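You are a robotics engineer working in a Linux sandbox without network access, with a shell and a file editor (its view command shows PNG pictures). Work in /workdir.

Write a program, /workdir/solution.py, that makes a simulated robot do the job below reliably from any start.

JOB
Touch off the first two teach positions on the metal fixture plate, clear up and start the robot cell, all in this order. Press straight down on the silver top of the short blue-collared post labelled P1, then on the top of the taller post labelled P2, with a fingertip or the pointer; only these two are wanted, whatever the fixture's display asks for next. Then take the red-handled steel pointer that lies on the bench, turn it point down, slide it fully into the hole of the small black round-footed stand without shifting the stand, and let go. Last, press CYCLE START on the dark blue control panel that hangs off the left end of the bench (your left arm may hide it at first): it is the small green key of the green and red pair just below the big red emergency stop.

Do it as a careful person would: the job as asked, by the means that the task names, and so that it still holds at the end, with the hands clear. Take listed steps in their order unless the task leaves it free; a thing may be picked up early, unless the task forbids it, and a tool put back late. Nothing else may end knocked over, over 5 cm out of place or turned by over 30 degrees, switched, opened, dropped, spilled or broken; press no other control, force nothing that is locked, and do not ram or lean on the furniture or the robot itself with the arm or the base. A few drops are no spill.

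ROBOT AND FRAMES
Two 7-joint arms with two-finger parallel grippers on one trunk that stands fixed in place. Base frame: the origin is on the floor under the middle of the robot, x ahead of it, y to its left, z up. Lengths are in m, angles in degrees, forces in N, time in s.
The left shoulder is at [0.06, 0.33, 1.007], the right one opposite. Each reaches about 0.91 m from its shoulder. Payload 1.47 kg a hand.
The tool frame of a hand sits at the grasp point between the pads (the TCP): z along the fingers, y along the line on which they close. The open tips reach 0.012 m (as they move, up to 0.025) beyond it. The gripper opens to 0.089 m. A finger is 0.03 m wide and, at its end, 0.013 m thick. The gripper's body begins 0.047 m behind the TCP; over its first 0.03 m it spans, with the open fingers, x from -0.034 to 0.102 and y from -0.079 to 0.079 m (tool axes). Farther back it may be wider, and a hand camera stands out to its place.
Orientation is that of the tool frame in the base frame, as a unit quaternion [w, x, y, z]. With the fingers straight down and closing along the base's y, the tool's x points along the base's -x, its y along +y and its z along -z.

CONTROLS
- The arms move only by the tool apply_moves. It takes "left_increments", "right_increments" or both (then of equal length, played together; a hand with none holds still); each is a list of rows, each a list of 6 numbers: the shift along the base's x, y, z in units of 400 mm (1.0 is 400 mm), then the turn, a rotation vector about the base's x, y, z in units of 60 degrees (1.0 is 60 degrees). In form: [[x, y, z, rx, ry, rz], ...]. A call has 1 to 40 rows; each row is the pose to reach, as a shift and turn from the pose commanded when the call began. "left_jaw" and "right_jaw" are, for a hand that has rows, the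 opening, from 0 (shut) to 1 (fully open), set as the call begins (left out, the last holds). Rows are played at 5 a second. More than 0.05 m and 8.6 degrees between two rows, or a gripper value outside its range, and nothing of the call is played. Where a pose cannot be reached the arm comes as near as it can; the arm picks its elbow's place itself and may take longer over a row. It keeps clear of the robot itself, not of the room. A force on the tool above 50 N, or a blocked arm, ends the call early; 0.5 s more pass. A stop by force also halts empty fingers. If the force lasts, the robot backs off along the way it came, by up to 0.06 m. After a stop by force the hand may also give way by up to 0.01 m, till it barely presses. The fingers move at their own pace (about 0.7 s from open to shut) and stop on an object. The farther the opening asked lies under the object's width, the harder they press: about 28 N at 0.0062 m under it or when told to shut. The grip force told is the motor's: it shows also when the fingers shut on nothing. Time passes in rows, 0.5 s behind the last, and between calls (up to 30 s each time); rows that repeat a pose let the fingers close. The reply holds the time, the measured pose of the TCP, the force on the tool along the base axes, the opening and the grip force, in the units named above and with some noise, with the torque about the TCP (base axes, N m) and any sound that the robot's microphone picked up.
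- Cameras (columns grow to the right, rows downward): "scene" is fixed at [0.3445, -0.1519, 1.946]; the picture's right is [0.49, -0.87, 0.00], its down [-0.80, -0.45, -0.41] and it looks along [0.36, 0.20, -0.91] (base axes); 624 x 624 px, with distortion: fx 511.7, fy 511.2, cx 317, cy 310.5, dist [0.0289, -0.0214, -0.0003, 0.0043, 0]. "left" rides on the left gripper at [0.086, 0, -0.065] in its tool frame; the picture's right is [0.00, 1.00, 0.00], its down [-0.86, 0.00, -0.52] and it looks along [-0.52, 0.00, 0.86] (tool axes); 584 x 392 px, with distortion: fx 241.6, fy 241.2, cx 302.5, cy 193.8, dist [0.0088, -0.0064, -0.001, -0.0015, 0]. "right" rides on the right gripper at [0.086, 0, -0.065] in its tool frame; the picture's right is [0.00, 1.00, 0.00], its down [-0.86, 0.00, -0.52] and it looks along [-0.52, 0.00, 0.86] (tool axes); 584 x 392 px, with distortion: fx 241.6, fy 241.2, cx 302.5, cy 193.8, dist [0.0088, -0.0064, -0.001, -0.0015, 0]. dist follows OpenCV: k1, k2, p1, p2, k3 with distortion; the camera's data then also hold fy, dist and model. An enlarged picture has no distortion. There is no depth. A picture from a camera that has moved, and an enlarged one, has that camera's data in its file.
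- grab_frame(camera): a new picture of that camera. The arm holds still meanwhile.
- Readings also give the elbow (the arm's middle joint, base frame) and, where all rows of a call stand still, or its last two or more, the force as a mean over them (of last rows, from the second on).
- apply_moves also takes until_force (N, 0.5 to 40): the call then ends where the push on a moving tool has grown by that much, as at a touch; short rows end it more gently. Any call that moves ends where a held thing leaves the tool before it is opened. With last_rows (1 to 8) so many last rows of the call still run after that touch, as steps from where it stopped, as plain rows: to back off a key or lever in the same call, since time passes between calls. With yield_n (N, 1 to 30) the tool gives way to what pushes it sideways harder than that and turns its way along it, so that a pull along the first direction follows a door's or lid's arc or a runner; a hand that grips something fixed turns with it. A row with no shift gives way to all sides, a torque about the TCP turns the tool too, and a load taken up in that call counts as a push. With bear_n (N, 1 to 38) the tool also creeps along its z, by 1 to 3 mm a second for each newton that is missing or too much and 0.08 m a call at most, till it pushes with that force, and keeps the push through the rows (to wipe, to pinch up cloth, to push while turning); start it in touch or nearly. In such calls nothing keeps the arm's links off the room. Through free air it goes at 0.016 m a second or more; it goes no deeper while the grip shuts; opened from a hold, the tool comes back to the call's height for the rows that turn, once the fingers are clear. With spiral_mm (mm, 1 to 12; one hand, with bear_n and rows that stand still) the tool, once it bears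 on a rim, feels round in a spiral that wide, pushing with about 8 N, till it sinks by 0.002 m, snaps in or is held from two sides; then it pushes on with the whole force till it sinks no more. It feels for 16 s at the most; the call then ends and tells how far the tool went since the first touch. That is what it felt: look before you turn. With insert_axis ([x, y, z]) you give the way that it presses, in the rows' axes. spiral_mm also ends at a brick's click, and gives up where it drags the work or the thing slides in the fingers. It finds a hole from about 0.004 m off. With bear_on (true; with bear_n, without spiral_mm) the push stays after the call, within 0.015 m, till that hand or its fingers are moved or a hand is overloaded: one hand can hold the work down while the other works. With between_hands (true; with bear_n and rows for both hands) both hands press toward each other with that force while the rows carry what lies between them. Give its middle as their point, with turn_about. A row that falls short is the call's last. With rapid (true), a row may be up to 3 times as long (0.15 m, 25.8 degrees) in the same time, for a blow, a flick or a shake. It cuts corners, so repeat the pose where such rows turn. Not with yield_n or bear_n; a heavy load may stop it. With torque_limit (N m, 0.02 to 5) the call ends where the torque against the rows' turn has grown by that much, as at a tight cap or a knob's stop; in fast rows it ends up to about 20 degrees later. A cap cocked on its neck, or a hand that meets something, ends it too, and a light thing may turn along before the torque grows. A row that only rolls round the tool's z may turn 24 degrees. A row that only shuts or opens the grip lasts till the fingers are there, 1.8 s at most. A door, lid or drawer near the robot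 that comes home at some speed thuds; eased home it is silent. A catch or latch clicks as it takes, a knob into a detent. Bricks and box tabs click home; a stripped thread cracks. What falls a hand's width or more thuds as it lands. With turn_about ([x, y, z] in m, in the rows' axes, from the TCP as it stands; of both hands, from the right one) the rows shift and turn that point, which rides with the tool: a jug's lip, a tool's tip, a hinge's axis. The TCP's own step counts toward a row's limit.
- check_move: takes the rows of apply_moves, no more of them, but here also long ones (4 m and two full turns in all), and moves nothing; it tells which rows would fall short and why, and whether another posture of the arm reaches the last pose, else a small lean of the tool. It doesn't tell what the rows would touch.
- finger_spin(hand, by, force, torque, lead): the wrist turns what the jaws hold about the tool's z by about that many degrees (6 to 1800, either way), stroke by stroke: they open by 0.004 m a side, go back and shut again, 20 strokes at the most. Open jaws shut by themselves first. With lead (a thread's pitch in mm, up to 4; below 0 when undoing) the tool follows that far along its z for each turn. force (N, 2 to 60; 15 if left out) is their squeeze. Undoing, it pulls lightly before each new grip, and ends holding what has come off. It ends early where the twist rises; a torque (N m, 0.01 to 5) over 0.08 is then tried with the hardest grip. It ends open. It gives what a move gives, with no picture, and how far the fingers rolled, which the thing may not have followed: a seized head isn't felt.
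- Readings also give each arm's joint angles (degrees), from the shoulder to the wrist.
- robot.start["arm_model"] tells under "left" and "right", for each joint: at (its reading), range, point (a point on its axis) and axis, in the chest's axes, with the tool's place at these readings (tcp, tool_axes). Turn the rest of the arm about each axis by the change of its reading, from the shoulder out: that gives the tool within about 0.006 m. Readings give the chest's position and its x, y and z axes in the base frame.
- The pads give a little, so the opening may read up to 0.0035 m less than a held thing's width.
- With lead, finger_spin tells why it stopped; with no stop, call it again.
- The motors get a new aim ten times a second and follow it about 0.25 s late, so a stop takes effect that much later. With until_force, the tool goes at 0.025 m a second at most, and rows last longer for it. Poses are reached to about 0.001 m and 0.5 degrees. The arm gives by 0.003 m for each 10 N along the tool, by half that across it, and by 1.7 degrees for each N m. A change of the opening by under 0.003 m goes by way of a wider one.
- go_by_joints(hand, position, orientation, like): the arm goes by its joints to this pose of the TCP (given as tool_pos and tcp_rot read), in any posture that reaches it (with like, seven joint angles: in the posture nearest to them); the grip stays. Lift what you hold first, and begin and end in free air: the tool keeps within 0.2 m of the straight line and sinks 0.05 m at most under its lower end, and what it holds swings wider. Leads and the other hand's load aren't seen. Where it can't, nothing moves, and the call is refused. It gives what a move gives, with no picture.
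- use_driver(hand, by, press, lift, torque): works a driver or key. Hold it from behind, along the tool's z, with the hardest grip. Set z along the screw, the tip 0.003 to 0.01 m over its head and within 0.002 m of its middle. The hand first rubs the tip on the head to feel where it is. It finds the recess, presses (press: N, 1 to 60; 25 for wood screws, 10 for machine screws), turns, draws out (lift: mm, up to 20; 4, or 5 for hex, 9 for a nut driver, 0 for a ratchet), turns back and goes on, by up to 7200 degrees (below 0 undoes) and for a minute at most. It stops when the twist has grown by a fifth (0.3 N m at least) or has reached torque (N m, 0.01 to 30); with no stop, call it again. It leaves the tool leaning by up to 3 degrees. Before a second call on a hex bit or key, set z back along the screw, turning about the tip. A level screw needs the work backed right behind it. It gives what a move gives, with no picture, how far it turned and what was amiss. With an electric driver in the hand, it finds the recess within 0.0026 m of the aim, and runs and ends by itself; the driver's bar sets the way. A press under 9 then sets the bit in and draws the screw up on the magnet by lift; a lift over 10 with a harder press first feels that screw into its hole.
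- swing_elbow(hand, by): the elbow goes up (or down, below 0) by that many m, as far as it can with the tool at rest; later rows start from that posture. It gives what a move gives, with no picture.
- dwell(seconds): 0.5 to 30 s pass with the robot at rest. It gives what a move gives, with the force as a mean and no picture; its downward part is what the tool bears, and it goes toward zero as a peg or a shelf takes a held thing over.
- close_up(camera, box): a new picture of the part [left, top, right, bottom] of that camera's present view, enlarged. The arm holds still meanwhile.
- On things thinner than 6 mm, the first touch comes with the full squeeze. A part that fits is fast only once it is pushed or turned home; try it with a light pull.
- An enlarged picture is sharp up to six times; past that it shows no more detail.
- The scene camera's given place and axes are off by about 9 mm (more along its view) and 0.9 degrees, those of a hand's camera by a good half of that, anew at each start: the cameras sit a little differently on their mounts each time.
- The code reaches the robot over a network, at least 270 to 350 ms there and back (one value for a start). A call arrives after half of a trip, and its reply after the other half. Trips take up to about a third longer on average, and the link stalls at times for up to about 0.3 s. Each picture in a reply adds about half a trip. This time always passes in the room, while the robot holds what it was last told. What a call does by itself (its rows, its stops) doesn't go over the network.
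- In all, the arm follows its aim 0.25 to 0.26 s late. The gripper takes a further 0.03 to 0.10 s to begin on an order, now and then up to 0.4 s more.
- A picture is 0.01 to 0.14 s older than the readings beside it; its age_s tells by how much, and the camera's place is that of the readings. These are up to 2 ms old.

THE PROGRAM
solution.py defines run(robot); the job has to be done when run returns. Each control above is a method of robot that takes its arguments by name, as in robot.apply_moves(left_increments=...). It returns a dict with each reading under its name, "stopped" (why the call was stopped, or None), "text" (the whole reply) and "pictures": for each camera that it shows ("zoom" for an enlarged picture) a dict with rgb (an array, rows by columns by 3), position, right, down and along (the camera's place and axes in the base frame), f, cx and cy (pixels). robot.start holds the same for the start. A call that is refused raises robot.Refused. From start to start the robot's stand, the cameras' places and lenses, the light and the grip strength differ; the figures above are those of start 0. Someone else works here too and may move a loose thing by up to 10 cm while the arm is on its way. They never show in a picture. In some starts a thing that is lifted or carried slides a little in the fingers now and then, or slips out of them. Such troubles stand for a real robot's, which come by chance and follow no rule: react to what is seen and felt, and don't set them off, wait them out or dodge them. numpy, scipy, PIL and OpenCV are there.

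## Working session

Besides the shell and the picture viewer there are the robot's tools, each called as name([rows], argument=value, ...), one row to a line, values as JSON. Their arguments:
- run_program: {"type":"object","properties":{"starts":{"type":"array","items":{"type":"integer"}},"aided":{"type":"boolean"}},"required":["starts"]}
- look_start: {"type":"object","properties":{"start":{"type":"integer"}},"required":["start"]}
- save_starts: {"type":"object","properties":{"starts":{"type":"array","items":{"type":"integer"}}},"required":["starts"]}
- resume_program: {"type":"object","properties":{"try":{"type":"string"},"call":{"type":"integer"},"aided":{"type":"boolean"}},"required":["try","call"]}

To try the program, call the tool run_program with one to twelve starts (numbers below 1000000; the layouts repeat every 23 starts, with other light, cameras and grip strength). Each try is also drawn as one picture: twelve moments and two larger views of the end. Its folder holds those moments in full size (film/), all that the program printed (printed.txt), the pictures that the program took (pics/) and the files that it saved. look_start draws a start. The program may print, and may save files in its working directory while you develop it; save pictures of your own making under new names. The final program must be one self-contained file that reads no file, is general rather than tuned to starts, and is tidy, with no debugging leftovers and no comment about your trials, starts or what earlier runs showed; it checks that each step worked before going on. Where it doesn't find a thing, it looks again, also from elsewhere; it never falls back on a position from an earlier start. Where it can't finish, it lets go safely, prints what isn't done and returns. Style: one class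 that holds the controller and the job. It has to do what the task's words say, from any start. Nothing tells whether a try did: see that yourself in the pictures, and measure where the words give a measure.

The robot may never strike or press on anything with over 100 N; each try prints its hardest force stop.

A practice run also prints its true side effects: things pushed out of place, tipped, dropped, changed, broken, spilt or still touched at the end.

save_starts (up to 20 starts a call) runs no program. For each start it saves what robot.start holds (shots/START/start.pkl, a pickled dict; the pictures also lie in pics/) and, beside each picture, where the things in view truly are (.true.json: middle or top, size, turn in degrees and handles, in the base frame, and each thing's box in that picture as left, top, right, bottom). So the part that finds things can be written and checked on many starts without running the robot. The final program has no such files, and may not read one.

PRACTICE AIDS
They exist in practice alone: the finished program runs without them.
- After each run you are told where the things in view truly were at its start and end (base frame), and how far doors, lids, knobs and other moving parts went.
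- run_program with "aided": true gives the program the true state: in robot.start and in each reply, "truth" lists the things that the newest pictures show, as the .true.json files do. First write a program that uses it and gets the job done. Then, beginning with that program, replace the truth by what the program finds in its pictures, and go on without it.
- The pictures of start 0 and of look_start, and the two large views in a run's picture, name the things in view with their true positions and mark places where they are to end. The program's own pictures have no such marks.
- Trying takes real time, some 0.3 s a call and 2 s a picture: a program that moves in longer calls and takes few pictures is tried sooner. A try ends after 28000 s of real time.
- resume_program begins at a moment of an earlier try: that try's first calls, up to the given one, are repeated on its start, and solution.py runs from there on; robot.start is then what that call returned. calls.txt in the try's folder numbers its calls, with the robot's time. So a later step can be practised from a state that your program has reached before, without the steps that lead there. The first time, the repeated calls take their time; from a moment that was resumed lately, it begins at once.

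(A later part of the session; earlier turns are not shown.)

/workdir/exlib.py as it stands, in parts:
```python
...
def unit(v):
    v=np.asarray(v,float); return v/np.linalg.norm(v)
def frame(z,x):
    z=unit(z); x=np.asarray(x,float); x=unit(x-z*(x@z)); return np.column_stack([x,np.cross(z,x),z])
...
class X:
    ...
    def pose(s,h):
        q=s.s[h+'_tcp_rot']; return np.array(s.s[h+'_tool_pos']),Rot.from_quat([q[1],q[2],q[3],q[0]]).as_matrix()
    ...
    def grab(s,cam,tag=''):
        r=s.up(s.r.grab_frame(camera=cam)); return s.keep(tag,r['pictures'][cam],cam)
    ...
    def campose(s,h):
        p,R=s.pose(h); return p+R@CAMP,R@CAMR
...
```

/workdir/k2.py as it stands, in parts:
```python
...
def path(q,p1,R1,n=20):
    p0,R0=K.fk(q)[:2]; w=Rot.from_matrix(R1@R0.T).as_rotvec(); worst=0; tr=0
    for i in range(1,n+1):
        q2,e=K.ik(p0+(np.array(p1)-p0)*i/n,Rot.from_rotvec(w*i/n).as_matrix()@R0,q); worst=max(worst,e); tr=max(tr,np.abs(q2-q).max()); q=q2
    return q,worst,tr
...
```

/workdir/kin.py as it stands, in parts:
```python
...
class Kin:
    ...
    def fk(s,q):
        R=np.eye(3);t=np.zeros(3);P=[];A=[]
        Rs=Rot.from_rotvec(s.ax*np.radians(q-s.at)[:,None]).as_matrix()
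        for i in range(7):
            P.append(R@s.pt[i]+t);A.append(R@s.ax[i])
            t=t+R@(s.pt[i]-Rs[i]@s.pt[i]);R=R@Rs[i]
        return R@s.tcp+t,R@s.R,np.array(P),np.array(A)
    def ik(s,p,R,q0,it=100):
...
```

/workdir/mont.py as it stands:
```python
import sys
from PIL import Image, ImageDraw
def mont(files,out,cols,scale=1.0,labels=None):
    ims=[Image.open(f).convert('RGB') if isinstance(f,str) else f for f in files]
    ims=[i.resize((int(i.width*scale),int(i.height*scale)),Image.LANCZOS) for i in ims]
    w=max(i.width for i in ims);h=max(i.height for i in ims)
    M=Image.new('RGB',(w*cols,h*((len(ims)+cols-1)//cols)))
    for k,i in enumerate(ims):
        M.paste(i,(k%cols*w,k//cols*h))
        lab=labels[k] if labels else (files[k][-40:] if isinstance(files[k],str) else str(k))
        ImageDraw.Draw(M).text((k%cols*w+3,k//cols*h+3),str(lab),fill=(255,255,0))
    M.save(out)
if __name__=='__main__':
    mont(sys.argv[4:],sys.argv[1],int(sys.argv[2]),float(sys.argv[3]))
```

View /workdir/v/a.png

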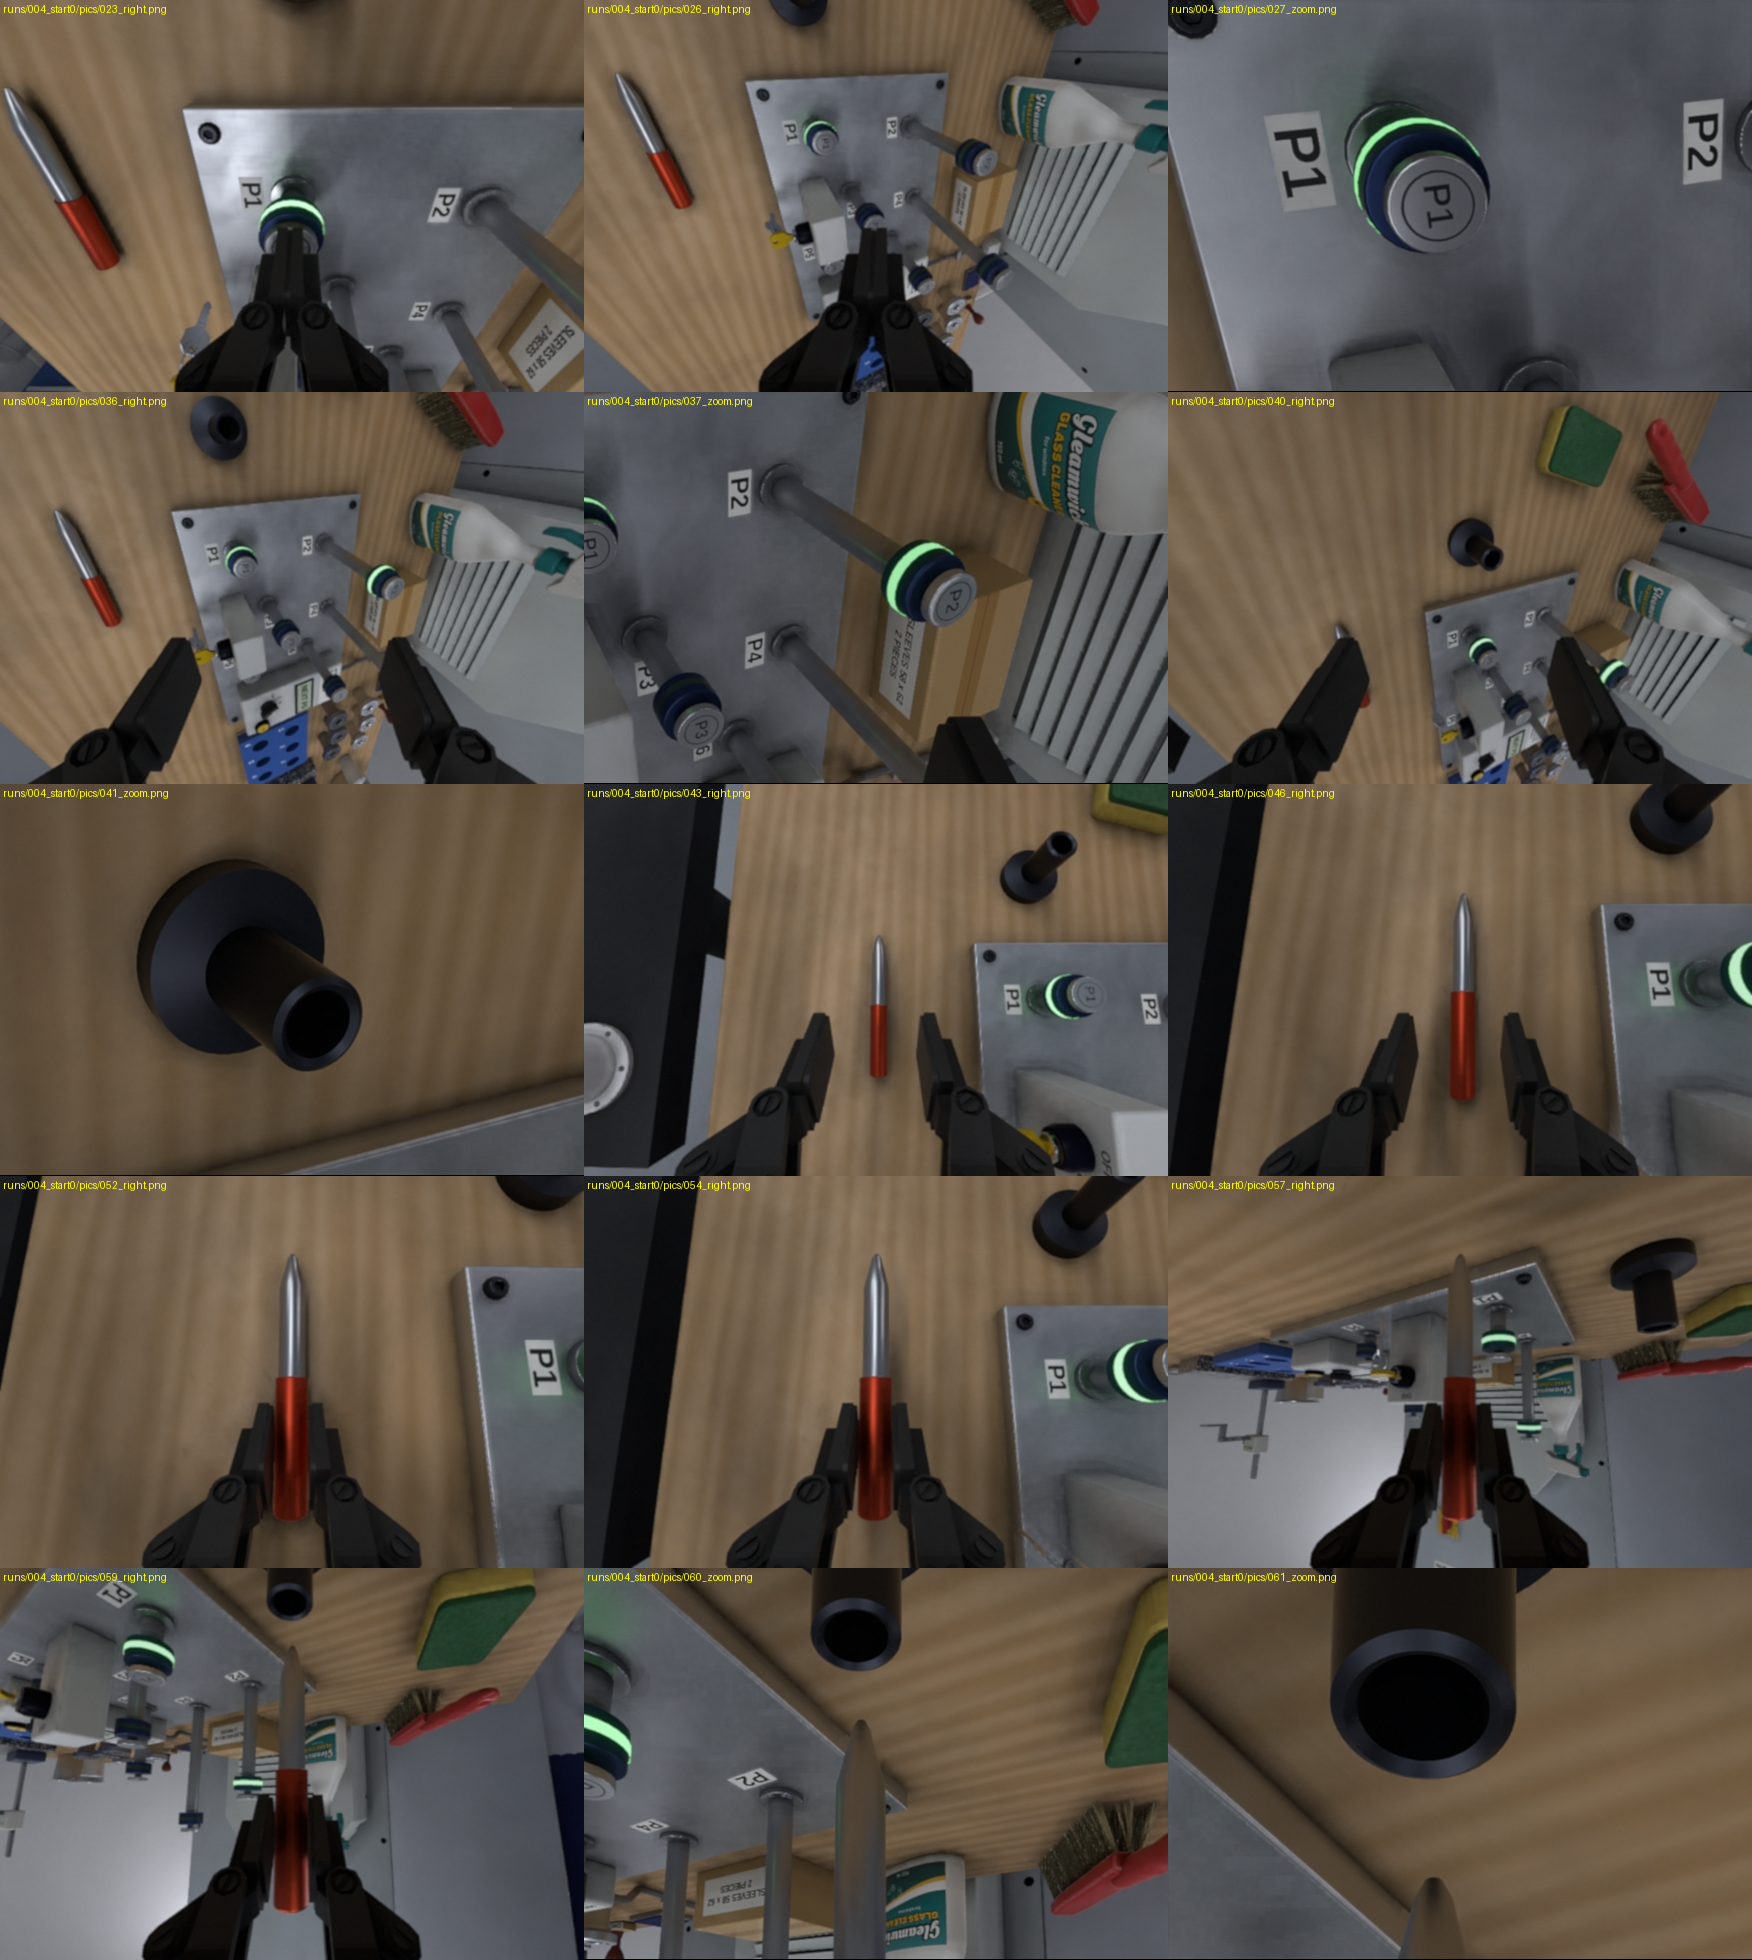

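```bash
cd /workdir; cat > k3.py <<'E'
exec(open('k2.py').read().split('for t in')[0])
K=Kin(st,'left')
def rolled(az,roll,pitch=0):
    A=np.radians(az); z=np.array([np.cos(A)*np.cos(np.radians(pitch)),np.sin(A)*np.cos(np.radians(pitch)),np.sin(np.radians(pitch))]); return frame(z,[0,0,1])@Rot.from_euler('z',roll,degrees=True).as_matrix()
for like in ([0,-10,0,110,-40,-40,40],[-30,-10,30,110,-40,-40,40],[30,-10,-30,110,130,40,-130],[-20,0,0,110,140,50,-130]):
  for key in ([.88,.274,1.118],[.83,.224,1.118]):
    key=np.array(key); n=np.array([.9,-.44,0]); s=np.array([.44,.9,0])
    q,e=K.ik(np.array([.55,.40,1.12]),rolled(-15,0),like,300); print('look',q,round(e,4))
    for p,R in [([.55,.28,1.12],rolled(-15,0)),(key-.15*n+[0,0,-.03],rolled(-26,35)),(key-.15*n+[0,0,-.03],rolled(-26,-35)),(key-.1*n,rolled(-26,0)),(key-.02*n,rolled(-26,0))]:
        q,e,tr=path(q,p,R); print('    ',q,round(e,4),round(tr),K.fk(q)[2][[3,5]].ravel())
K=Kin(st,'right'); q=K.at
def tool(yaw,lean,leanaz=0):
    return Rot.from_rotvec(np.radians(lean)*np.array([np.sin(np.radians(leanaz)),-np.cos(np.radians(leanaz)),0])).as_matrix()@frame([0,0,-1],[np.cos(np.radians(yaw)),np.sin(np.radians(yaw)),0])
for p,R in [([.42,-.2,1.25],tool(90,15)),([.5,-.12,1.22],tool(0,30)),([.5,-.32,1.22],tool(0,30)),([.6,-.26,1.17],tool(-70,25)),([.58,-.22,1.17],tool(60,35,20)),([.62,-.2,1.17],tool(130,15,-30)),([.6,-.24,1.17],tool(90,25))]:
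    q,e,tr=path(q,p,R); print('R   ',q,round(e,4),round(tr),K.fk(q)[2][[3,5]].ravel())
E
python3 k3.py
```

```text
look [-14.56   1.36 -17.99 146.26 -52.18 -69.06  25.35] 0.0
     [ -2.39  -6.42  -3.95 156.58 -24.25 -62.25  11.37] 0.0 2 [0.08 0.33 1.3  0.32 0.36 1.05]
     [-10.59  35.78  -9.81  99.62 -51.61 -62.99   2.82] 0.0 4 [0.27 0.38 1.21 0.54 0.49 1.03]
     [-21.25  35.24   4.23 100.81 -54.19 -58.48  67.54] 0.0001 3 [0.26 0.4  1.22 0.54 0.49 1.02]
     [-14.24  39.42  -1.14  86.49 -55.69 -52.74  42.54] 0.0 1 [0.28 0.39 1.2  0.59 0.47 1.06]
     [-12.29  55.87   2.75  55.44 -65.78 -40.95  56.38] 0.0001 2 [0.33 0.39 1.13 0.67 0.45 1.08]
look [-14.56   1.36 -17.99 146.26 -52.18 -69.06  25.35] 0.0
     [ -2.39  -6.42  -3.95 156.58 -24.25 -62.25  11.37] 0.0 2 [0.08 0.33 1.3  0.32 0.36 1.05]
     [ -5.88  25.67  -8.15 117.89 -44.4  -64.45  -7.56] 0.0 2 [0.23 0.36 1.25 0.49 0.43 1.02]
     [-16.56  25.36   4.44 118.7  -45.09 -61.55  58.11] 0.0 3 [0.23 0.38 1.25 0.49 0.43 1.02]
     [ -9.3   28.28  -0.44 106.8  -45.33 -55.11  30.3 ] 0.0 1 [0.24 0.36 1.24 0.54 0.41 1.05]
     [ -6.97  40.32   2.62  86.27 -45.88 -45.75  33.77] 0.0001 1 [0.29 0.36 1.2  0.61 0.38 1.05]
look [-44.9    1.3   12.53 146.37 -52.22 -68.56  24.83] 0.0
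     [-33.28  -6.99  25.54 156.18 -25.72 -63.59  15.35] 0.0 2 [0.08 0.32 1.3  0.32 0.36 1.05]
     [-33.18  36.44  19.84 102.18 -56.58 -53.16  -8.46] 0.0 4 [0.25 0.43 1.21 0.54 0.48 1.02]
     [-45.01  39.91  35.73 103.89 -58.29 -46.96  54.26] 0.0001 3 [0.24 0.46 1.2  0.53 0.47 1.02]
     [-34.76  42.09  29.15  89.78 -61.   -42.03  29.51] 0.0 1 [0.26 0.44 1.19 0.58 0.46 1.05]
     [-26.31  58.59  33.27  59.76 -78.59 -29.77  44.5 ] 0.0001 3 [0.32 0.43 1.12 0.66 0.44 1.06]
look [-44.9    1.3   12.53 146.37 -52.22 -68.56  24.83] 0.0
     [-33.28  -6.99  25.54 156.18 -25.72 -63.59  15.35] 0.0 2 [0.08 0.32 1.3  0.32 0.36 1.05]
     [-31.27  26.59  21.79 119.87 -45.6  -57.35 -18.16] 0.0 3 [0.22 0.4  1.25 0.48 0.42 1.02]
     [-43.93  29.67  37.14 121.15 -45.35 -53.08  44.98] 0.0001 3 [0.21 0.43 1.24 0.48 0.41 1.01]
     [-33.29  30.89  30.13 109.42 -45.38 -47.37  16.84] 0.0 1 [0.23 0.41 1.24 0.53 0.4  1.05]
     [-25.59  43.29  31.49  90.21 -45.18 -37.5   15.2 ] 0.0001 1 [0.28 0.41 1.19 0.6  0.36 1.04]
look [  18.74  -30.05  -33.26  145.09  128.7    32.49 -151.13] 0.0
     [  17.86  -28.82  -14.32  146.4   159.51   28.71 -168.8 ] 0.0001 2 [-0.03  0.37  1.29  0.31  0.33  1.19]
     [  12.9    15.27  -24.84  111.4   130.64   52.29 -171.58] 0.0 2 [0.19 0.32 1.28 0.5  0.4  1.14]
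     [   7.82   14.78  -19.18  111.23  130.15   51.3  -102.46] 0.0 3 [0.18 0.33 1.28 0.5  0.4  1.14]
     [  12.24   20.76  -21.31   99.21  129.9    46.   -131.4 ] 0.0 1 [0.21 0.32 1.26 0.54 0.37 1.17]
     [  12.89   35.2   -20.15   78.66  130.71   39.98 -125.16] 0.0001 1 [0.27 0.3  1.22 0.61 0.34 1.16]
look [  18.74  -30.05  -33.26  145.09  128.7    32.49 -151.13] 0.0
     [  17.86  -28.82  -14.32  146.4   159.51   28.71 -168.8 ] 0.0001 2 [-0.03  0.37  1.29  0.31  0.33  1.19]
     [  23.58    5.05  -28.7   122.73  136.08   47.96 -173.  ] 0.0356 22 [0.14 0.32 1.29 0.45 0.36 1.15]
     [  21.44    4.96  -26.49  122.72  136.09   47.84 -109.55] 0.0 3 [0.14 0.33 1.29 0.45 0.36 1.15]
     [  24.44   11.22  -27.07  111.04  136.2    42.83 -139.12] 0.0 2 [0.16 0.31 1.29 0.5  0.33 1.18]
     [  24.16   25.72  -25.6    92.71  138.42   39.04 -133.52] 0.0001 1 [0.22 0.28 1.25 0.57 0.29 1.17]
look [ -20.54  -25.3     0.8   147.68  127.8    46.26 -137.86] 0.0
     [ -15.25  -29.81   16.97  148.44  152.78   35.11 -148.53] 0.0001 1 [-0.03  0.29  1.29  0.3   0.31  1.18]
     [   1.37   14.37  -12.06  111.01  129.54   50.08 -173.  ] 0.0048 7 [0.18 0.34 1.28 0.5  0.4  1.14]
     [  -3.27   14.21   -6.95  110.87  129.15   49.25 -104.18] 0.0 3 [0.18 0.34 1.28 0.5  0.4  1.15]
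     [   1.71   19.88   -8.78   98.68  128.33   43.24 -133.82] 0.0 2 [0.21 0.33 1.26 0.54 0.38 1.17]
     [   4.5    34.18   -7.94   77.82  127.58   36.3  -128.63] 0.0001 1 [0.27 0.32 1.22 0.61 0.34 1.17]
look [ -20.54  -25.3     0.8   147.68  127.8    46.26 -137.86] 0.0
     [ -15.25  -29.81   16.97  148.44  152.78   35.11 -148.53] 0.0001 1 [-0.03  0.29  1.29  0.3   0.31  1.18]
     [  11.45    4.65  -16.23  122.59  135.9    47.24 -173.  ] 0.0382 22 [0.14 0.33 1.29 0.45 0.36 1.15]
     [   9.62    4.62  -14.35  122.59  135.91   47.16 -110.3 ] 0.0 3 [0.14 0.33 1.29 0.45 0.36 1.15]
     [  12.9    10.47  -14.58  110.71  135.78   41.32 -140.88] 0.0 2 [0.16 0.32 1.29 0.5  0.33 1.18]
     [  14.35   24.4   -13.32   92.    137.13   36.22 -137.21] 0.0 1 [0.23 0.3  1.25 0.57 0.29 1.17]
R    [ 21.03 -21.24   1.87  94.83  -5.1   92.53 -67.99] 0.0 4 [ 0.01 -0.35  1.3   0.29 -0.23  1.47]
R    [  6.48 -16.55  20.71 101.87  -8.37  67.02  29.23] 0.0 5 [ 0.02 -0.32  1.3   0.32 -0.16  1.4 ]
R    [  3.34 -26.7   -1.13 112.32  -1.78  64.41   2.55] 0.0 1 [-0.02 -0.34  1.29  0.31 -0.32  1.4 ]
R    [-5.03 -5.31 12.98 98.34 -2.54 62.09 78.86] 0.0001 4 [ 0.08 -0.32  1.3   0.43 -0.27  1.36]
R    [ 11.44 -14.24  -1.19 112.78   7.26  47.1  -53.09] 0.0 7 [ 0.04 -0.34  1.3   0.38 -0.27  1.33]
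R    [  17.17   14.51    0.68   68.67  -11.24   86.68 -112.52] 0.0 3 [ 0.18 -0.29  1.28  0.49 -0.19  1.4 ]
R    [ 14.16  -4.47  -2.75  97.52  -5.62  62.5  -77.11] 0.0001 2 [ 0.09 -0.33  1.3   0.43 -0.26  1.36]
```

```bash
cd /workdir; cat exlib.py > solution.py; cat >> solution.py <<'E'
UP=np.array([0,0,1.])
def tool(yaw,lean,leanaz=0):
    return Rot.from_rotvec(np.radians(lean)*np.array([np.sin(np.radians(leanaz)),-np.cos(np.radians(leanaz)),0])).as_matrix()@frame([0,0,-1],[np.cos(np.radians(yaw)),np.sin(np.radians(yaw)),0])
def rolled(az,roll,pitch=0):
    A=np.radians(az); z=np.array([np.cos(A)*np.cos(np.radians(pitch)),np.sin(A)*np.cos(np.radians(pitch)),np.sin(np.radians(pitch))]); return frame(z,[0,0,1])@Rot.from_euler('z',roll,degrees=True).as_matrix()
class Y(X):
    def __init__(s,robot):
        super().__init__(robot); s.aim={h:s.pose(h) for h in('left','right')}; s.T={}; s.note(robot.start)
    def note(s,r):
        for t in r.get('truth',[]):
            k=t['name']+('_top' if 'top' in t else '')
            if k in s.T and 'centre' in t and k in('pointer stand',) and np.linalg.norm(np.array(t['centre'])-s.T[k]['centre'])>0.0005: print('MOVED',k,s.T[k]['centre'],t['centre'],s.s['time'])
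            s.T[k]=t
    def up(s,r):
        s.s.update(r); s.note(r)
        for l in r['text'].split('\n'):
            if l.startswith(('heard','stopped')) or ':' not in l: print('  >>',l)
        return r
    def keep(s,tag,pic,cam):
        s.log.append(dict(tag=tag,cam=cam,pic=pic,state={k:v for k,v in s.s.items() if k not in('pictures','arm_model')})); return pic
    def zoom(s,cam,box,tag=''):
        r=s.up(s.r.close_up(camera=cam,box=[int(b) for b in box])); return s.keep(tag,r['pictures']['zoom'],cam)
    def zoomat(s,h,P,half,tag=''):
        c,R=s.campose(h); v=R.T@(np.array(P)-c); u=241.6*v[:2]/v[2]+[302.5,193.8]; hh=np.array([half*1.49,half])
        u=np.clip(u,hh,[584,392]-hh)
        return s.zoom(h,np.round(np.r_[u-hh,u+hh]),tag)
    def move(s,h,p,R=None,step=0.03,turn=6,jaw=None,hold=1,tag='',**kw):
        p0,R0=s.aim[h]; R=R0 if R is None else R; p=np.array(p,float)
        d=p-p0; w=Rot.from_matrix(R@R0.T).as_rotvec(degrees=True)
        n=min(40-hold,max(1,int(np.ceil(max(np.linalg.norm(d)/step,np.linalg.norm(w)/turn)))))
        rows=[[float(v) for v in np.r_[d/0.4,w/60]*min(1,(i+1)/n)] for i in range(n+hold)]
        a={h+'_increments':rows}
        if jaw is not None: a[h+'_jaw']=jaw
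        r=s.up(s.r.apply_moves(**a,**kw)); m,M=s.pose(h)
        if r['stopped']:
            f=np.clip((m-p0)@d/max(d@d,1e-12),0,1); p=p0+f*d; R=Rot.from_rotvec(w*f,degrees=True).as_matrix()@R0
        s.aim[h]=(p,R)
        print('mv',tag,h,r['time'],m,'err',np.round((m-p)*1000,1),np.round(Rot.from_matrix(M@R.T).as_rotvec(degrees=True),2),'F',r[h+'_contact_force'],'w',r[h+'_gripper_width'],r[h+'_joint angles'])
        return r
    def joints(s,h,p,R,like=None):
        r=super().joints(h,p,R,like); s.aim[h]=(np.array(p,float),R); return r
    def ptr(s,tag):
        t=s.T['teach pointer']; print('  PTR',tag,s.s['time'],t['centre'],t['yaw'],t['tilt'],'rel',np.round(1000*s.pose('right')[1].T@(t['centre']-s.pose('right')[0]),1)); return np.array(t['centre'])
def run(robot):
    x=Y(robot)
    try: job(x)
    finally: pickle.dump(x.log,open('log.pkl','wb'))
def job(x):
    x.ptr('start')
    x.joints('left',[.5,.42,1.15],rolled(-15,0),[-14,1,-18,146,-52,-69,25])
    x.move('right',[.42,-.2,1.25],tool(90,15),jaw=0)
    x.move('right',[.5,-.12,1.22],tool(0,30)); x.grab('right','surveyA'); x.ptr('A')
    x.move('right',[.5,-.30,1.22],tool(0,30)); x.grab('right','surveyB')
    H=lambda n:np.array(x.T[n]['handles'][0])
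    P1,P2=H('touch pad one'),H('touch pad two'); M=(P1+P2)/2; M[2]=P2[2]
    for n in('one','two','three','four','five','six'):
        if 'touch pad '+n in x.T: x.zoomat('right',H('touch pad '+n),33,'read_'+n)
    for k,(o,R) in enumerate([([-.11,-.01,.15],tool(-70,25)),([-.13,.03,.15],tool(60,35,20)),([-.09,.045,.15],tool(130,15,-30)),([-.11,0,.15],tool(90,25))]):
        x.move('right',M+o,R)
        x.zoomat('right',P1,33,f'cal{k}_one'); x.zoomat('right',P2,33,f'cal{k}_two')
    T=tool(90,22)
    for P,R,n in((P1,tool(90,0),'one'),(P2,T,'two')):
        c=P-R[:,2]*0.0244
        x.move('right',[*c[:2],max(c[2]+0.04,x.aim['right'][0][2])],R)
        x.move('right',c+0.015*UP,R)
        x.move('right',c-0.012*UP,R,until_force=6,step=0.002,tag='press')
        x.move('right',c+0.03*UP,R)
        x.move('right',M+[-.11,0,.12],tool(90,25)); x.zoomat('right',P,33,'lit_'+n)
    x.move('right',[.5,-.12,1.15],tool(90,10),jaw=0.45); x.grab('right','benchA'); c=x.ptr('benchA')
    S=np.array(x.T['pointer stand_top']['top']); x.zoomat('right',S+0.03*UP,45,'standA')
    a=np.radians(40); G=frame([0,np.sin(a),-np.cos(a)],[0,0,1])
    for attempt in range(3):
        x.move('right',c+[0,-.03,.14],G); x.grab('right','pre'); c=x.ptr('pre'); x.zoomat('right',c,70,'prez')
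        yaw=np.radians(x.T['teach pointer']['yaw']+90); d=np.array([np.cos(yaw),np.sin(yaw),0]); G=frame(d*np.sin(a)-UP*np.cos(a),UP)
        g=c-d*0.033; g[2]=0.8785
        x.move('right',g+0.04*UP,G); x.grab('right','pre2'); c2=x.ptr('pre2')
        if np.linalg.norm(c2-c)>0.004: c=c2; continue
        x.move('right',g+0.008*UP,G)
        x.move('right',g-0.006*UP,G,until_force=3,step=0.002,tag='touch')
        p=x.aim['right'][0]+0.0025*UP
        x.move('right',p,G)
        x.move('right',p,G,jaw=0,hold=5); x.grab('right','held'); c=x.ptr('held')
        if x.s['right_gripper_width']>0.012: break
        x.move('right',p+0.1*UP,G,jaw=0.45)
    x.move('right',p+0.05*UP,G,step=0.015); x.grab('right','lift'); x.ptr('lift')
    S=np.array(x.T['pointer stand_top']['top'])
    A=np.radians(-30); R=frame([np.cos(a)*np.cos(A),np.cos(a)*np.sin(A),-np.sin(a)],[0,0,-1]); f=np.array([np.cos(A),np.sin(A),0])
    x.move('right',[p[0],p[1]+0.05,1.0],R,turn=4); x.grab('right','turned'); c=x.ptr('turned')
    if x.s['right_gripper_width']<0.012: print('LOST'); return
    off=c-x.pose('right')[0]-0.0725*UP
    mouth=S+0.056*UP
    x.move('right',mouth-0.05*f+0.015*UP-off,R,step=0.02); x.grab('right','near'); c=x.ptr('near'); x.zoom('right',[30,0,570,360],'nearw')
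    mouth=np.array(x.T['pointer stand_top']['top'])+0.056*UP
    x.zoomat('right',mouth-0.02*UP,50,'nearz')
    x.zoom('right',[180,180,430,350],'handle')
    off=c-x.pose('right')[0]-0.0725*UP
    x.move('right',mouth+0.012*UP-off,R,step=0.02); x.grab('right','hover'); c=x.ptr('hover'); x.zoom('right',[215,0,365,100],'hoverz')
    if x.s['right_gripper_width']<0.012: print('LOST'); return
    e=mouth-c; e[2]=0; p=x.aim['right'][0]+e
    x.move('right',p,R)
    for k in range(1,5):
        x.move('right',p-0.014*k*UP,R,step=0.004)
    x.grab('right','in'); x.ptr('in')
    x.move('right',p-0.08*UP,R,step=0.002,until_force=4,tag='seat'); x.grab('right','seated'); x.ptr('seated')
    p=x.aim['right'][0]
    x.move('right',p,R,jaw=0.5,hold=4)
    x.move('right',p-0.06*f+0.03*UP,R); x.grab('right','after'); x.ptr('after')
    x.move('right',p-0.1*f+0.08*UP,R); x.grab('right','after2')
    x.move('right',[.42,-.25,1.15],R)
    x.grab('left','lookA'); x.move('left',[.5,.30,1.15],jaw=0); x.grab('left','lookB')
    K=H('cycle start key'); n=unit(x.T['cycle start key']['axis']); sd=np.cross(UP,n)
    for k,(o,R) in enumerate([(-.16*n+.06*sd-.03*UP,rolled(-36,40)),(-.16*n-.05*sd-.03*UP,rolled(-10,-40)),(-.09*n-0.02*UP,rolled(-26,0))]):
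        x.move('left',K+o,R); x.zoomat('left',K-0.014*sd,33,f'key{k}')
    c=K-0.0244*n
    x.move('left',c-0.02*n,R); x.grab('left','keypre')
    x.move('left',c+0.01*n,R,step=0.002,until_force=6,tag='key')
    x.move('left',c-0.02*n,R)
    x.move('left',K-.09*n-0.02*UP,R); x.zoomat('left',K-0.014*sd,33,'keyafter'); x.grab('left','keyafterw')
    x.move('left',K-.25*n,R)
E
```

```text
(no output)
```

run_program(starts=[1], aided=true)

```text
start 1: the program ran to its end; ended at 144 s after 92 calls; force stops 0; side effects: none; picture: runs/005_start1/film.png
truly, at the start (base frame, m): touch pad one middle [0.595, -0.29, 0.921], slid to -0.0 (shut 0.0, open 0.005); touch pad two middle [0.735, -0.3, 1.021], slid to -0.0 (shut 0.0, open 0.005); teach pointer middle [0.43, -0.293, 0.859], turned 0.0 degrees; pointer stand top [0.6, -0.15, 0.854], turned -90.0 degrees; cycle start key middle [0.83, 0.224, 1.118], slid to -0.0 (shut 0.0, open 0.002)
truly, at the end (base frame, m): touch pad one middle [0.595, -0.29, 0.921], slid to -0.0 (shut 0.0, open 0.005); touch pad two middle [0.735, -0.3, 1.021], slid to -0.0 (shut 0.0, open 0.005); teach pointer middle [0.597, -0.147, 0.926], turned 61.0 degrees; cycle start key middle [0.83, 0.224, 1.118], slid to -0.0 (shut 0.0, open 0.002); setup key ring middle [0.834, 0.322, 1.089], turned to 0.0 degrees (shut 0.0, open 360.0); control emergency stop middle [0.795, 0.22, 1.192], slid to 0.0 (shut 0.0, open 0.006); black spare setup key middle [0.834, 0.322, 1.07], turned to -0.0 degrees (shut 0.0, open 80.0); setup key middle [0.849, 0.315, 1.1], turned -116.0 degrees; cycle stop key middle [0.818, 0.199, 1.118], slid to -0.0 (shut 0.0, open 0.002); setup key switch middle [0.861, 0.309, 1.1],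 turned to -0.0 degrees (shut 0.0, open 90.0); alarm off button middle [0.838, 0.249, 1.04], slid to -0.0 (shut 0.0, open 0.004); count zero key middle [0.858, 0.281, 1.15], slid to -0.0 (shut 0.0, open 0.002); lower out button middle [0.853, 0.28, 1.04], slid to -0.0 (shut 0.0, open 0.004); reset key middle [0.855, 0.275, 1.195], slid to -0.0 (shut 0.0, open 0.002); feed stop key middle [0.87, 0.306, 1.15], slid to -0.0 (shut 0.0, open 0.002); fixture key middle [0.537, -0.39, 0.941], turned -3.0 degrees
truly, parts that move: touch pad one slides from 0 (shut) to 5 (open) mm: -0 at the start, -0 to 4 on the way, -0 at the end; touch pad two slides from 0 (shut) to 5 (open) mm: -0 at the start, -0 to 3.5 on the way, -0 at the end; cycle start key slides from 0 (shut) to 2 (open) mm: -0 at the start, -0 to 1 on the way, -0 at the end; black spare setup key turns from 0 (shut) to 80 (open) degrees: -0 at the start, -0 to -0 on the way, -0 at the end; control emergency stop slides from 0 (shut) to 6 (open) mm: 0 at the start, 0 to 0 on the way, 0 at the end; setup key switch turns from 0 (shut) to 90 (open) degrees: -0 at the start, -0 to -0 on the way, -0 at the end; count zero key slides from 0 (shut) to 2 (open) mm: -0 at the start, -0 to -0 on the way, -0 at the end; reset key slides from 0 (shut) to 2 (open) mm: -0 at the start, -0 to -0 on the way, -0 at the end
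 0.5 -0.6  0. ] [-0.24  0.07 -0.18] F [0.1, 0.1, -0.9] w 0.0444 [14.4, 6.8, 18.9, 122.3, -69.6, 49.4, -69.3]
mv  right 114.0 [ 0.5302 -0.111   0.9889] err [ 0.6 -0.9  0.3] [-0.29  0.08 -0.08] F [-0.8, -0.3, -0.1] w 0.0444 [18.0, -0.4, 22.6, 125.6, -62.2, 54.9, -71.0]
  >> taken
  PTR after 114.0 [0.597, -0.147, 0.926] 61.0 6 rel [-0.4  2.6 98.5]
mv  right 116.1 [ 0.4951 -0.0925  1.0382] err [ 0.1 -2.4 -0.4] [-0.12 -0.07  0.03] F [-0.3, -0.4, -0.8] w 0.0444 [20.7, -6.9, 24.9, 124.5, -54.5, 60.7, -76.5]
  >> taken
mv  right 119.0 [ 0.4234 -0.2499  1.1503] err [3.4 0.1 0.3] [-0.12 -0.07  0.03] F [-0.1, 0.4, -0.2] w 0.0444 [23.5, -42.8, 8.2, 139.4, -42.5, 62.0, -105.7]
  >> taken
mv  left 121.4 [0.4998 0.3011 1.1488] err [-0.2  1.1 -1.2] [ 0.26  0.13 -0.19] F [0.4, -0.1, -0.2] w 0.0 [59.2, -70.1, -58.3, 150.5, -151.3, 19.3, 98.3]
  >> taken
mv  left 124.5 [0.7088 0.3497 1.0889] err [-1.8  0.5  0.9] [ 0.08 -0.16 -0.27] F [-0.2, -0.3, -0.3] w 0.0 [109.3, -75.5, -94.4, 88.3, -154.4, -20.1, 38.3]
  >> 5.95 times; it has an f, cx and cy of its own
mv  left 128.8 [0.6609 0.2499 1.0879] err [-1.4 -0.5 -0.1] [ 0.29 -0.1  -0.17] F [-0.1, -0.1, -0.6] w 0.0 [106.3, -105.1, -77.0, 133.0, -165.2, 49.9, 103.6]
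  >> 5.94 times; it has an f, cx and cy of its own
mv  left 132.0 [0.7451 0.2636 1.0968] err [-2.  -0.9 -1.2] [ 0.1   0.06 -0.24] F [-0.2, -0.1, 0.2] w 0.0 [115.3, -81.4, -86.5, 98.8, -156.9, 8.6, 75.7]
  >> 5.93 times; it has an f, cx and cy of its own
mv  left 133.9 [0.7889 0.2452 1.1179] err [ 0.8  0.7 -0.1] [ 0.02  0.08 -0.17] F [0.2, 0.2, 0.3] w 0.0 [125.3, -77.6, -89.3, 85.9, -150.9, 5.6, 73.2]
  >> taken
  >> heard: click, click, click
  >> stopped in row 15 (left hand): the force on the tool changed by as much as was asked; the commanded pose now lies on the row's line, as far along as the tool got
mv key left 138.1 [0.8074 0.2352 1.1173] err [ 0.1  0.1 -0.7] [-0.06  0.1  -0.09] F [-1.8, 1.1, -0.1] w 0.0 [130.0, -77.8, -90.7, 80.3, -149.2, 4.5, 71.3]
mv  left 139.3 [0.7896 0.2445 1.1179] err [ 1.5 -0.  -0.1] [-0.06  0.1  -0.09] F [-0.9, -0.5, -1.0] w 0.0 [125.4, -78.3, -88.9, 86.0, -150.1, 6.0, 71.7]
mv  left 140.8 [0.7489 0.2643 1.0982] err [ 1.8 -0.2  0.2] [-0.06  0.1  -0.09] F [-0.4, -0.2, 0.2] w 0.0 [116.0, -82.7, -86.2, 98.1, -154.3, 8.9, 72.0]
  >> 5.92 times; it has an f, cx and cy of its own
  >> taken
mv  left 144.1 [0.6028 0.3338 1.1176] err [-0.6 -1.  -0.4] [ 0.02  0.08 -0.17] F [-0.5, 0.9, -0.1] w 0.0 [84.0, -79.0, -80.3, 125.8, -150.8, 5.0, 75.3]
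```

```bash
cd /workdir; grep -v 'taken\|times;' runs/005_start1/printed.txt | cut -c1-190 | sed -E 's/the force on the tool changed.*//' | head -62; python3 - <<'E'
import pickle
from mont import mont
from PIL import Image
L=pickle.load(open('/workdir/runs/005_start1/log.pkl','rb'))
k=[l for l in L if l['tag'] in 'surveyA surveyB benchA near nearz hoverz seated after2 lookA lookB key2 keyafter'.split()]
mont([Image.fromarray(l['pic']['rgb']) for l in k],'v/a.png',3,1,[l['tag'] for l in k])
E
```

```text
  PTR start 0.0 [0.43, -0.293, 0.859] 0.0 90 rel [-152.5 -133.1  436.1]
joints left t 5.7 [0.5003, 0.4196, 1.1495] [0.092, 0.701, -0.094, 0.701] q [51.9, -69.7, -65.7, 137.1, -166.0, -1.6, 107.1] F [0.6, -0.3, -0.1] w 0.0887 stop None
mv  right 10.0 [ 0.4209 -0.2008  1.25  ] err [ 0.9 -0.8  0. ] [ 0.19  0.22 -0.22] F [0.0, 0.4, -0.2] w 0.0 [28.9, -21.0, -3.7, 94.5, -7.5, 93.0, -65.8]
mv  right 14.4 [ 0.5011 -0.1197  1.2205] err [1.1 0.3 0.5] [-0.11  0.09 -0.03] F [0.8, 0.3, -0.6] w 0.0 [14.6, -15.5, 14.3, 101.3, -11.2, 67.6, 31.2]
  PTR A 14.4 [0.43, -0.293, 0.859] 0.0 90 rel [-242.   172.6  278.2]
mv  right 17.2 [ 0.4986 -0.3029  1.2208] err [-1.4 -2.9  0.8] [0.   0.09 0.  ] F [-1.4, 0.4, -0.3] w 0.0 [10.6, -26.7, -4.1, 112.0, -5.6, 65.0, 7.4]
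mv  right 24.1 [ 0.5547 -0.3054  1.1759] err [-0.3 -0.4  0.9] [ 0.09  0.15 -0.06] F [0.4, 0.3, 0.2] w 0.0 [-1.5, -14.6, 4.1, 106.8, 0.0, 62.9, 72.8]
mv  right 30.4 [ 0.5357 -0.265   1.1749] err [ 0.7  0.  -0.1] [ 0.04  0.02 -0.08] F [0.1, -0.3, 0.8] w 0.0 [27.0, -25.2, -17.8, 120.1, -1.2, 49.5, -51.0]
mv  right 35.1 [ 0.5755 -0.2504  1.1753] err [ 0.5 -0.4  0.3] [ 0.08 -0.16  0.15] F [-0.4, -0.1, 0.7] w 0.0 [35.3, 1.9, -22.5, 84.3, -9.4, 82.7, -116.9]
mv  right 38.7 [ 0.5547 -0.2952  1.1746] err [-0.3 -0.2 -0.4] [0.06 0.09 0.1 ] F [-0.5, -0.8, 0.5] w 0.0 [30.5, -15.7, -21.4, 106.7, -10.2, 63.4, -78.9]
mv  right 41.7 [ 0.5941 -0.2898  1.1744] err [-0.9  0.2 -0.6] [-0.16 -0.16  0.08] F [0.9, 0.1, 0.4] w 0.0 [22.9, 20.0, -27.3, 58.4, 9.1, 103.3, -90.9]
mv  right 44.4 [ 0.5941 -0.2912  0.9649] err [-0.9 -1.2  0.5] [-0.24  0.08  0.  ] F [0.6, 0.0, -0.3] w 0.0 [29.5, 14.2, -28.2, 101.5, 7.1, 66.2, -90.8]
  >> heard: click
  >> stopped in row 14 (right hand): 
mv press right 48.0 [ 0.5957 -0.2903  0.9452] err [ 0.7 -0.3  0. ] [-0.   -0.32  0.  ] F [-1.6, -0.2, 2.7] w 0.0 [29.1, 15.1, -27.6, 103.6, 7.7, 62.9, -91.2]
mv  right 49.4 [ 0.5939 -0.2896  0.9782] err [-1.1  0.4 -1.2] [-0.24 -0.08  0.  ] F [-0.5, 0.0, 0.3] w 0.0 [29.0, 13.5, -27.5, 100.0, 6.5, 68.1, -90.2]
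mv  right 51.7 [ 0.5551 -0.2947  1.1456] err [0.1 0.3 0.6] [-0.18  0.01  0.04] F [-0.2, -0.6, 0.3] w 0.0 [31.0, -16.6, -22.0, 112.3, -11.5, 58.7, -77.7]
mv  right 54.4 [ 0.7285 -0.2999  1.1448] err [ 2.6  0.1 -0.2] [-0.06  0.24 -0.09] F [-0.6, 0.1, -0.6] w 0.0 [20.2, 26.1, -26.2, 62.8, 12.3, 71.7, -93.1]
mv  right 56.0 [ 0.725  -0.2998  1.0634] err [-0.9  0.2  0.8] [-0.06  0.24 -0.09] F [-0.3, 0.9, 0.7] w 0.0 [25.0, 22.7, -28.2, 81.7, 12.2, 56.5, -94.1]
  >> heard: click
  >> stopped in row 14 (right hand): 
mv press right 59.6 [ 0.7257 -0.3008  1.0467] err [-0.2 -0.8  0. ] [-0.14 -0.51 -0.11] F [-1.0, -0.4, 3.9] w 0.0 [25.0, 22.4, -27.7, 85.1, 12.2, 52.7, -94.3]
mv  right 61.0 [ 0.7252 -0.2994  1.0761] err [-0.7  0.6 -1.5] [-0.14 -0.   -0.11] F [-0.4, -0.1, -0.6] w 0.0 [24.3, 22.6, -27.5, 79.6, 11.5, 58.3, -93.6]
mv  right 63.4 [ 0.5565 -0.296   1.1432] err [ 1.5 -1.  -1.8] [ 0.1   0.09 -0.06] F [-0.1, 0.9, -0.3] w 0.0 [31.3, -16.4, -22.6, 112.3, -11.3, 58.4, -77.9]
mv  right 66.3 [ 0.4995 -0.1191  1.1499] err [-0.5  0.9 -0.1] [-0.24  0.01 -0.02] F [-0.4, 0.7, 0.0] w 0.0399 [38.2, -4.0, -9.8, 93.8, -5.6, 81.5, -61.1]
  PTR benchA 66.3 [0.43, -0.293, 0.859] 0.0 90 rel [-172.7 -119.   275.2]
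mv  right 70.1 [ 0.4295 -0.3215  0.9992] err [-0.5  1.5  0.2] [ 0.2   0.21 -0.1 ] F [0.5, 0.0, 0.2] w 0.0399 [35.1, -21.0, -50.4, 131.5, 24.2, 73.1, -111.2]
  PTR pre 70.1 [0.43, -0.293, 0.859] 0.0 90 rel [-68.7   1.  125.5]
mv  right 72.8 [ 0.4311 -0.3283  0.9148] err [ 1.1 -2.3 -3.7] [ 0.13  0.13 -0.12] F [-0.2, 0.1, 0.2] w 0.0399 [38.9, -9.7, -57.9, 136.9, 32.8, 66.0, -125.9]
  PTR pre2 72.8 [0.43, -0.293, 0.859] 0.0 90 rel [-9.  -1.  65.4]
mv  right 74.8 [ 0.4279 -0.3278  0.8825] err [-2.1 -1.8 -4. ] [ 0.13  0.13 -0.12] F [0.2, 0.4, -0.7] w 0.0399 [40.0, -3.7, -59.7, 138.7, 38.6, 64.3, -132.9]
  >> stopped in row 5 (right hand): 
mv touch right 76.7 [ 0.4291 -0.3262  0.8783] err [-0.9 -0.2  0. ] [ 0.13  0.13 -0.12] F [0.3, -0.6, 0.9] w 0.0399 [40.2, -2.4, -59.7, 138.7, 40.0, 64.2, -134.0]
mv  right 78.0 [ 0.43   -0.325   0.8804] err [ 0.   1.  -0.4] [ 0.13  0.13 -0.12] F [0.3, -0.7, -1.2] w 0.0399 [40.2, -2.9, -59.5, 138.6, 39.6, 64.2, -133.3]
mv  right 80.2 [ 0.4299 -0.3251  0.8802] err [-0.1  0.9 -0.6] [ 0.13  0.13 -0.12] F [0.7, -0.3, -0.6] w 0.0183 [40.2, -2.9, -59.5, 138.6, 39.7, 64.2, -133.4]
  PTR held 80.2 [0.43, -0.293, 0.859] 0.0 90 rel [10.9  0.1 36.9]
mv  right 82.5 [ 0.4295 -0.3248  0.9311] err [-0.5  1.2  0.3] [ 0.13  0.13 -0.12] F [-0.4, -0.2, -1.2] w 0.0183 [37.3, -13.2, -55.3, 136.7, 30.1, 66.6, -122.0]
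  PTR lift 82.5 [0.429, -0.293, 0.91] 0.0 90 rel [10.7 -0.5 36.6]
mv  right 89.5 [ 0.4298 -0.2758  0.9991] err [-0.2  0.2 -0.9] [-0.08  0.29 -0.13] F [-0.3, -0.4, -1.8] w 0.0183 [16.1, -39.9, 7.6, 159.9, -56.3, 41.1, -88.5]
  PTR turned 89.5 [0.448, -0.286, 0.967] 60.0 0 rel [11.   0.4 36.7]
mv  right 93.0 [ 0.5386 -0.1151  1.0303] err [ 0.1 -0.3  0.7] [ 0.03 -0.11 -0.03] F [1.1, 0.0, -1.0] w 0.0183 [17.0, -3.2, 22.4, 122.5, -58.1, 56.0, -77.7]
  PTR near 93.0 [0.557, -0.126, 0.998] 60.0 0 rel [11.1 -0.3 37.1]
mv  right 96.7 [ 0.5823 -0.1385  1.0268] err [0.7 0.6 0. ] [ 0.08 -0.13 -0.13] F [-0.3, 0.8, -1.6] w 0.0183 [14.2, 1.1, 19.5, 118.9, -61.1, 52.2, -79.8]
  PTR hover 96.7 [0.6, -0.149, 0.994] 60.0 0 rel [11.9 -0.3 36.8]
mv  right 98.9 [ 0.5813 -0.1398  1.0274] err [-0.3  0.3  0.6] [ 0.18 -0.15 -0.08] F [-0.9, 1.1, -1.4] w 0.0183 [14.1, 0.8, 19.4, 119.1, -61.0, 52.0, -79.9]
mv  right 100.8 [ 0.5813 -0.1409  1.0132] err [-0.3 -0.8  0.4] [ 0.03 -0.11 -0.03] F [-0.3, 0.3, -1.2] w 0.0183 [14.0, 1.7, 19.3, 120.2, -62.6, 51.2, -77.9]
mv  right 102.6 [ 0.5811 -0.1396  0.9986] err [-0.5  0.5 -0.2] [ 0.08 -0.13 -0.13] F [0.6, 0.1, -0.5] w 0.0183 [14.2, 3.0, 19.3, 120.9, -64.4, 50.6, -75.4]
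mv  right 104.4 [ 0.5807 -0.1416  0.9845] err [-0.9 -1.5 -0.3] [ 0.08 -0.13 -0.13] F [-0.3, -0.4, -0.6] w 0.0183 [14.1, 3.9, 19.1, 122.0, -66.2, 49.7, -73.2]
mv  right 106.3 [ 0.5816 -0.1399  0.971 ] err [0.  0.2 0.2] [ 0.03 -0.11 -0.03] F [0.0, -0.5, -0.6] w 0.0183 [14.3, 5.4, 19.0, 122.2, -68.0, 49.4, -71.0]
  PTR in 106.3 [0.6, -0.151, 0.939] 60.0 0 rel [10.8 -0.5 37. ]
  >> stopped in row 9 (right hand): 
mv seat right 109.7 [ 0.5821 -0.1408  0.9586] err [ 0.5 -0.7  0. ] [-0.13 -0.49 -0.19] F [-0.2, 0.5, -0.8] w 0.0183 [14.4, 6.7, 18.8, 122.6, -70.2, 49.2, -68.5]
  PTR seated 109.7 [0.601, -0.151, 0.926] 60.0 0 rel [11.5  0.6 37.3]
mv  right 112.3 [ 0.5821 -0.1407  0.9586] err [ 0.5 -0.6  0. ] [-0.24  0.07 -0.18] F [0.1, 0.1, -0.9] w 0.0444 [14.4, 6.8, 18.9, 122.3, -69.6, 49.4, -69.3]
mv  right 114.0 [ 0.5302 -0.111   0.9889] err [ 0.6 -0.9  0.3] [-0.29  0.08 -0.08] F [-0.8, -0.3, -0.1] w 0.0444 [18.0, -0.4, 22.6, 125.6, -62.2, 54.9, -71.0]
  PTR after 114.0 [0.597, -0.147, 0.926] 61.0 6 rel [-0.4  2.6 98.5]
mv  right 116.1 [ 0.4951 -0.0925  1.0382] err [ 0.1 -2.4 -0.4] [-0.12 -0.07  0.03] F [-0.3, -0.4, -0.8] w 0.0444 [20.7, -6.9, 24.9, 124.5, -54.5, 60.7, -76.5]
mv  right 119.0 [ 0.4234 -0.2499  1.1503] err [3.4 0.1 0.3] [-0.12 -0.07  0.03] F [-0.1, 0.4, -0.2] w 0.0444 [23.5, -42.8, 8.2, 139.4, -42.5, 62.0, -105.7]
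mv  left 121.4 [0.4998 0.3011 1.1488] err [-0.2  1.1 -1.2] [ 0.26  0.13 -0.19] F [0.4, -0.1, -0.2] w 0.0 [59.2, -70.1, -58.3, 150.5, -151.3, 19.3, 98.3]
mv  left 124.5 [0.7088 0.3497 1.0889] err [-1.8  0.5  0.9] [ 0.08 -0.16 -0.27] F [-0.2, -0.3, -0.3] w 0.0 [109.3, -75.5, -94.4, 88.3, -154.4, -20.1, 38.3]
mv  left 128.8 [0.6609 0.2499 1.0879] err [-1.4 -0.5 -0.1] [ 0.29 -0.1  -0.17] F [-0.1, -0.1, -0.6] w 0.0 [106.3, -105.1, -77.0, 133.0, -165.2, 49.9, 103.6]
mv  left 132.0 [0.7451 0.2636 1.0968] err [-2.  -0.9 -1.2] [ 0.1   0.06 -0.24] F [-0.2, -0.1, 0.2] w 0.0 [115.3, -81.4, -86.5, 98.8, -156.9, 8.6, 75.7]
```

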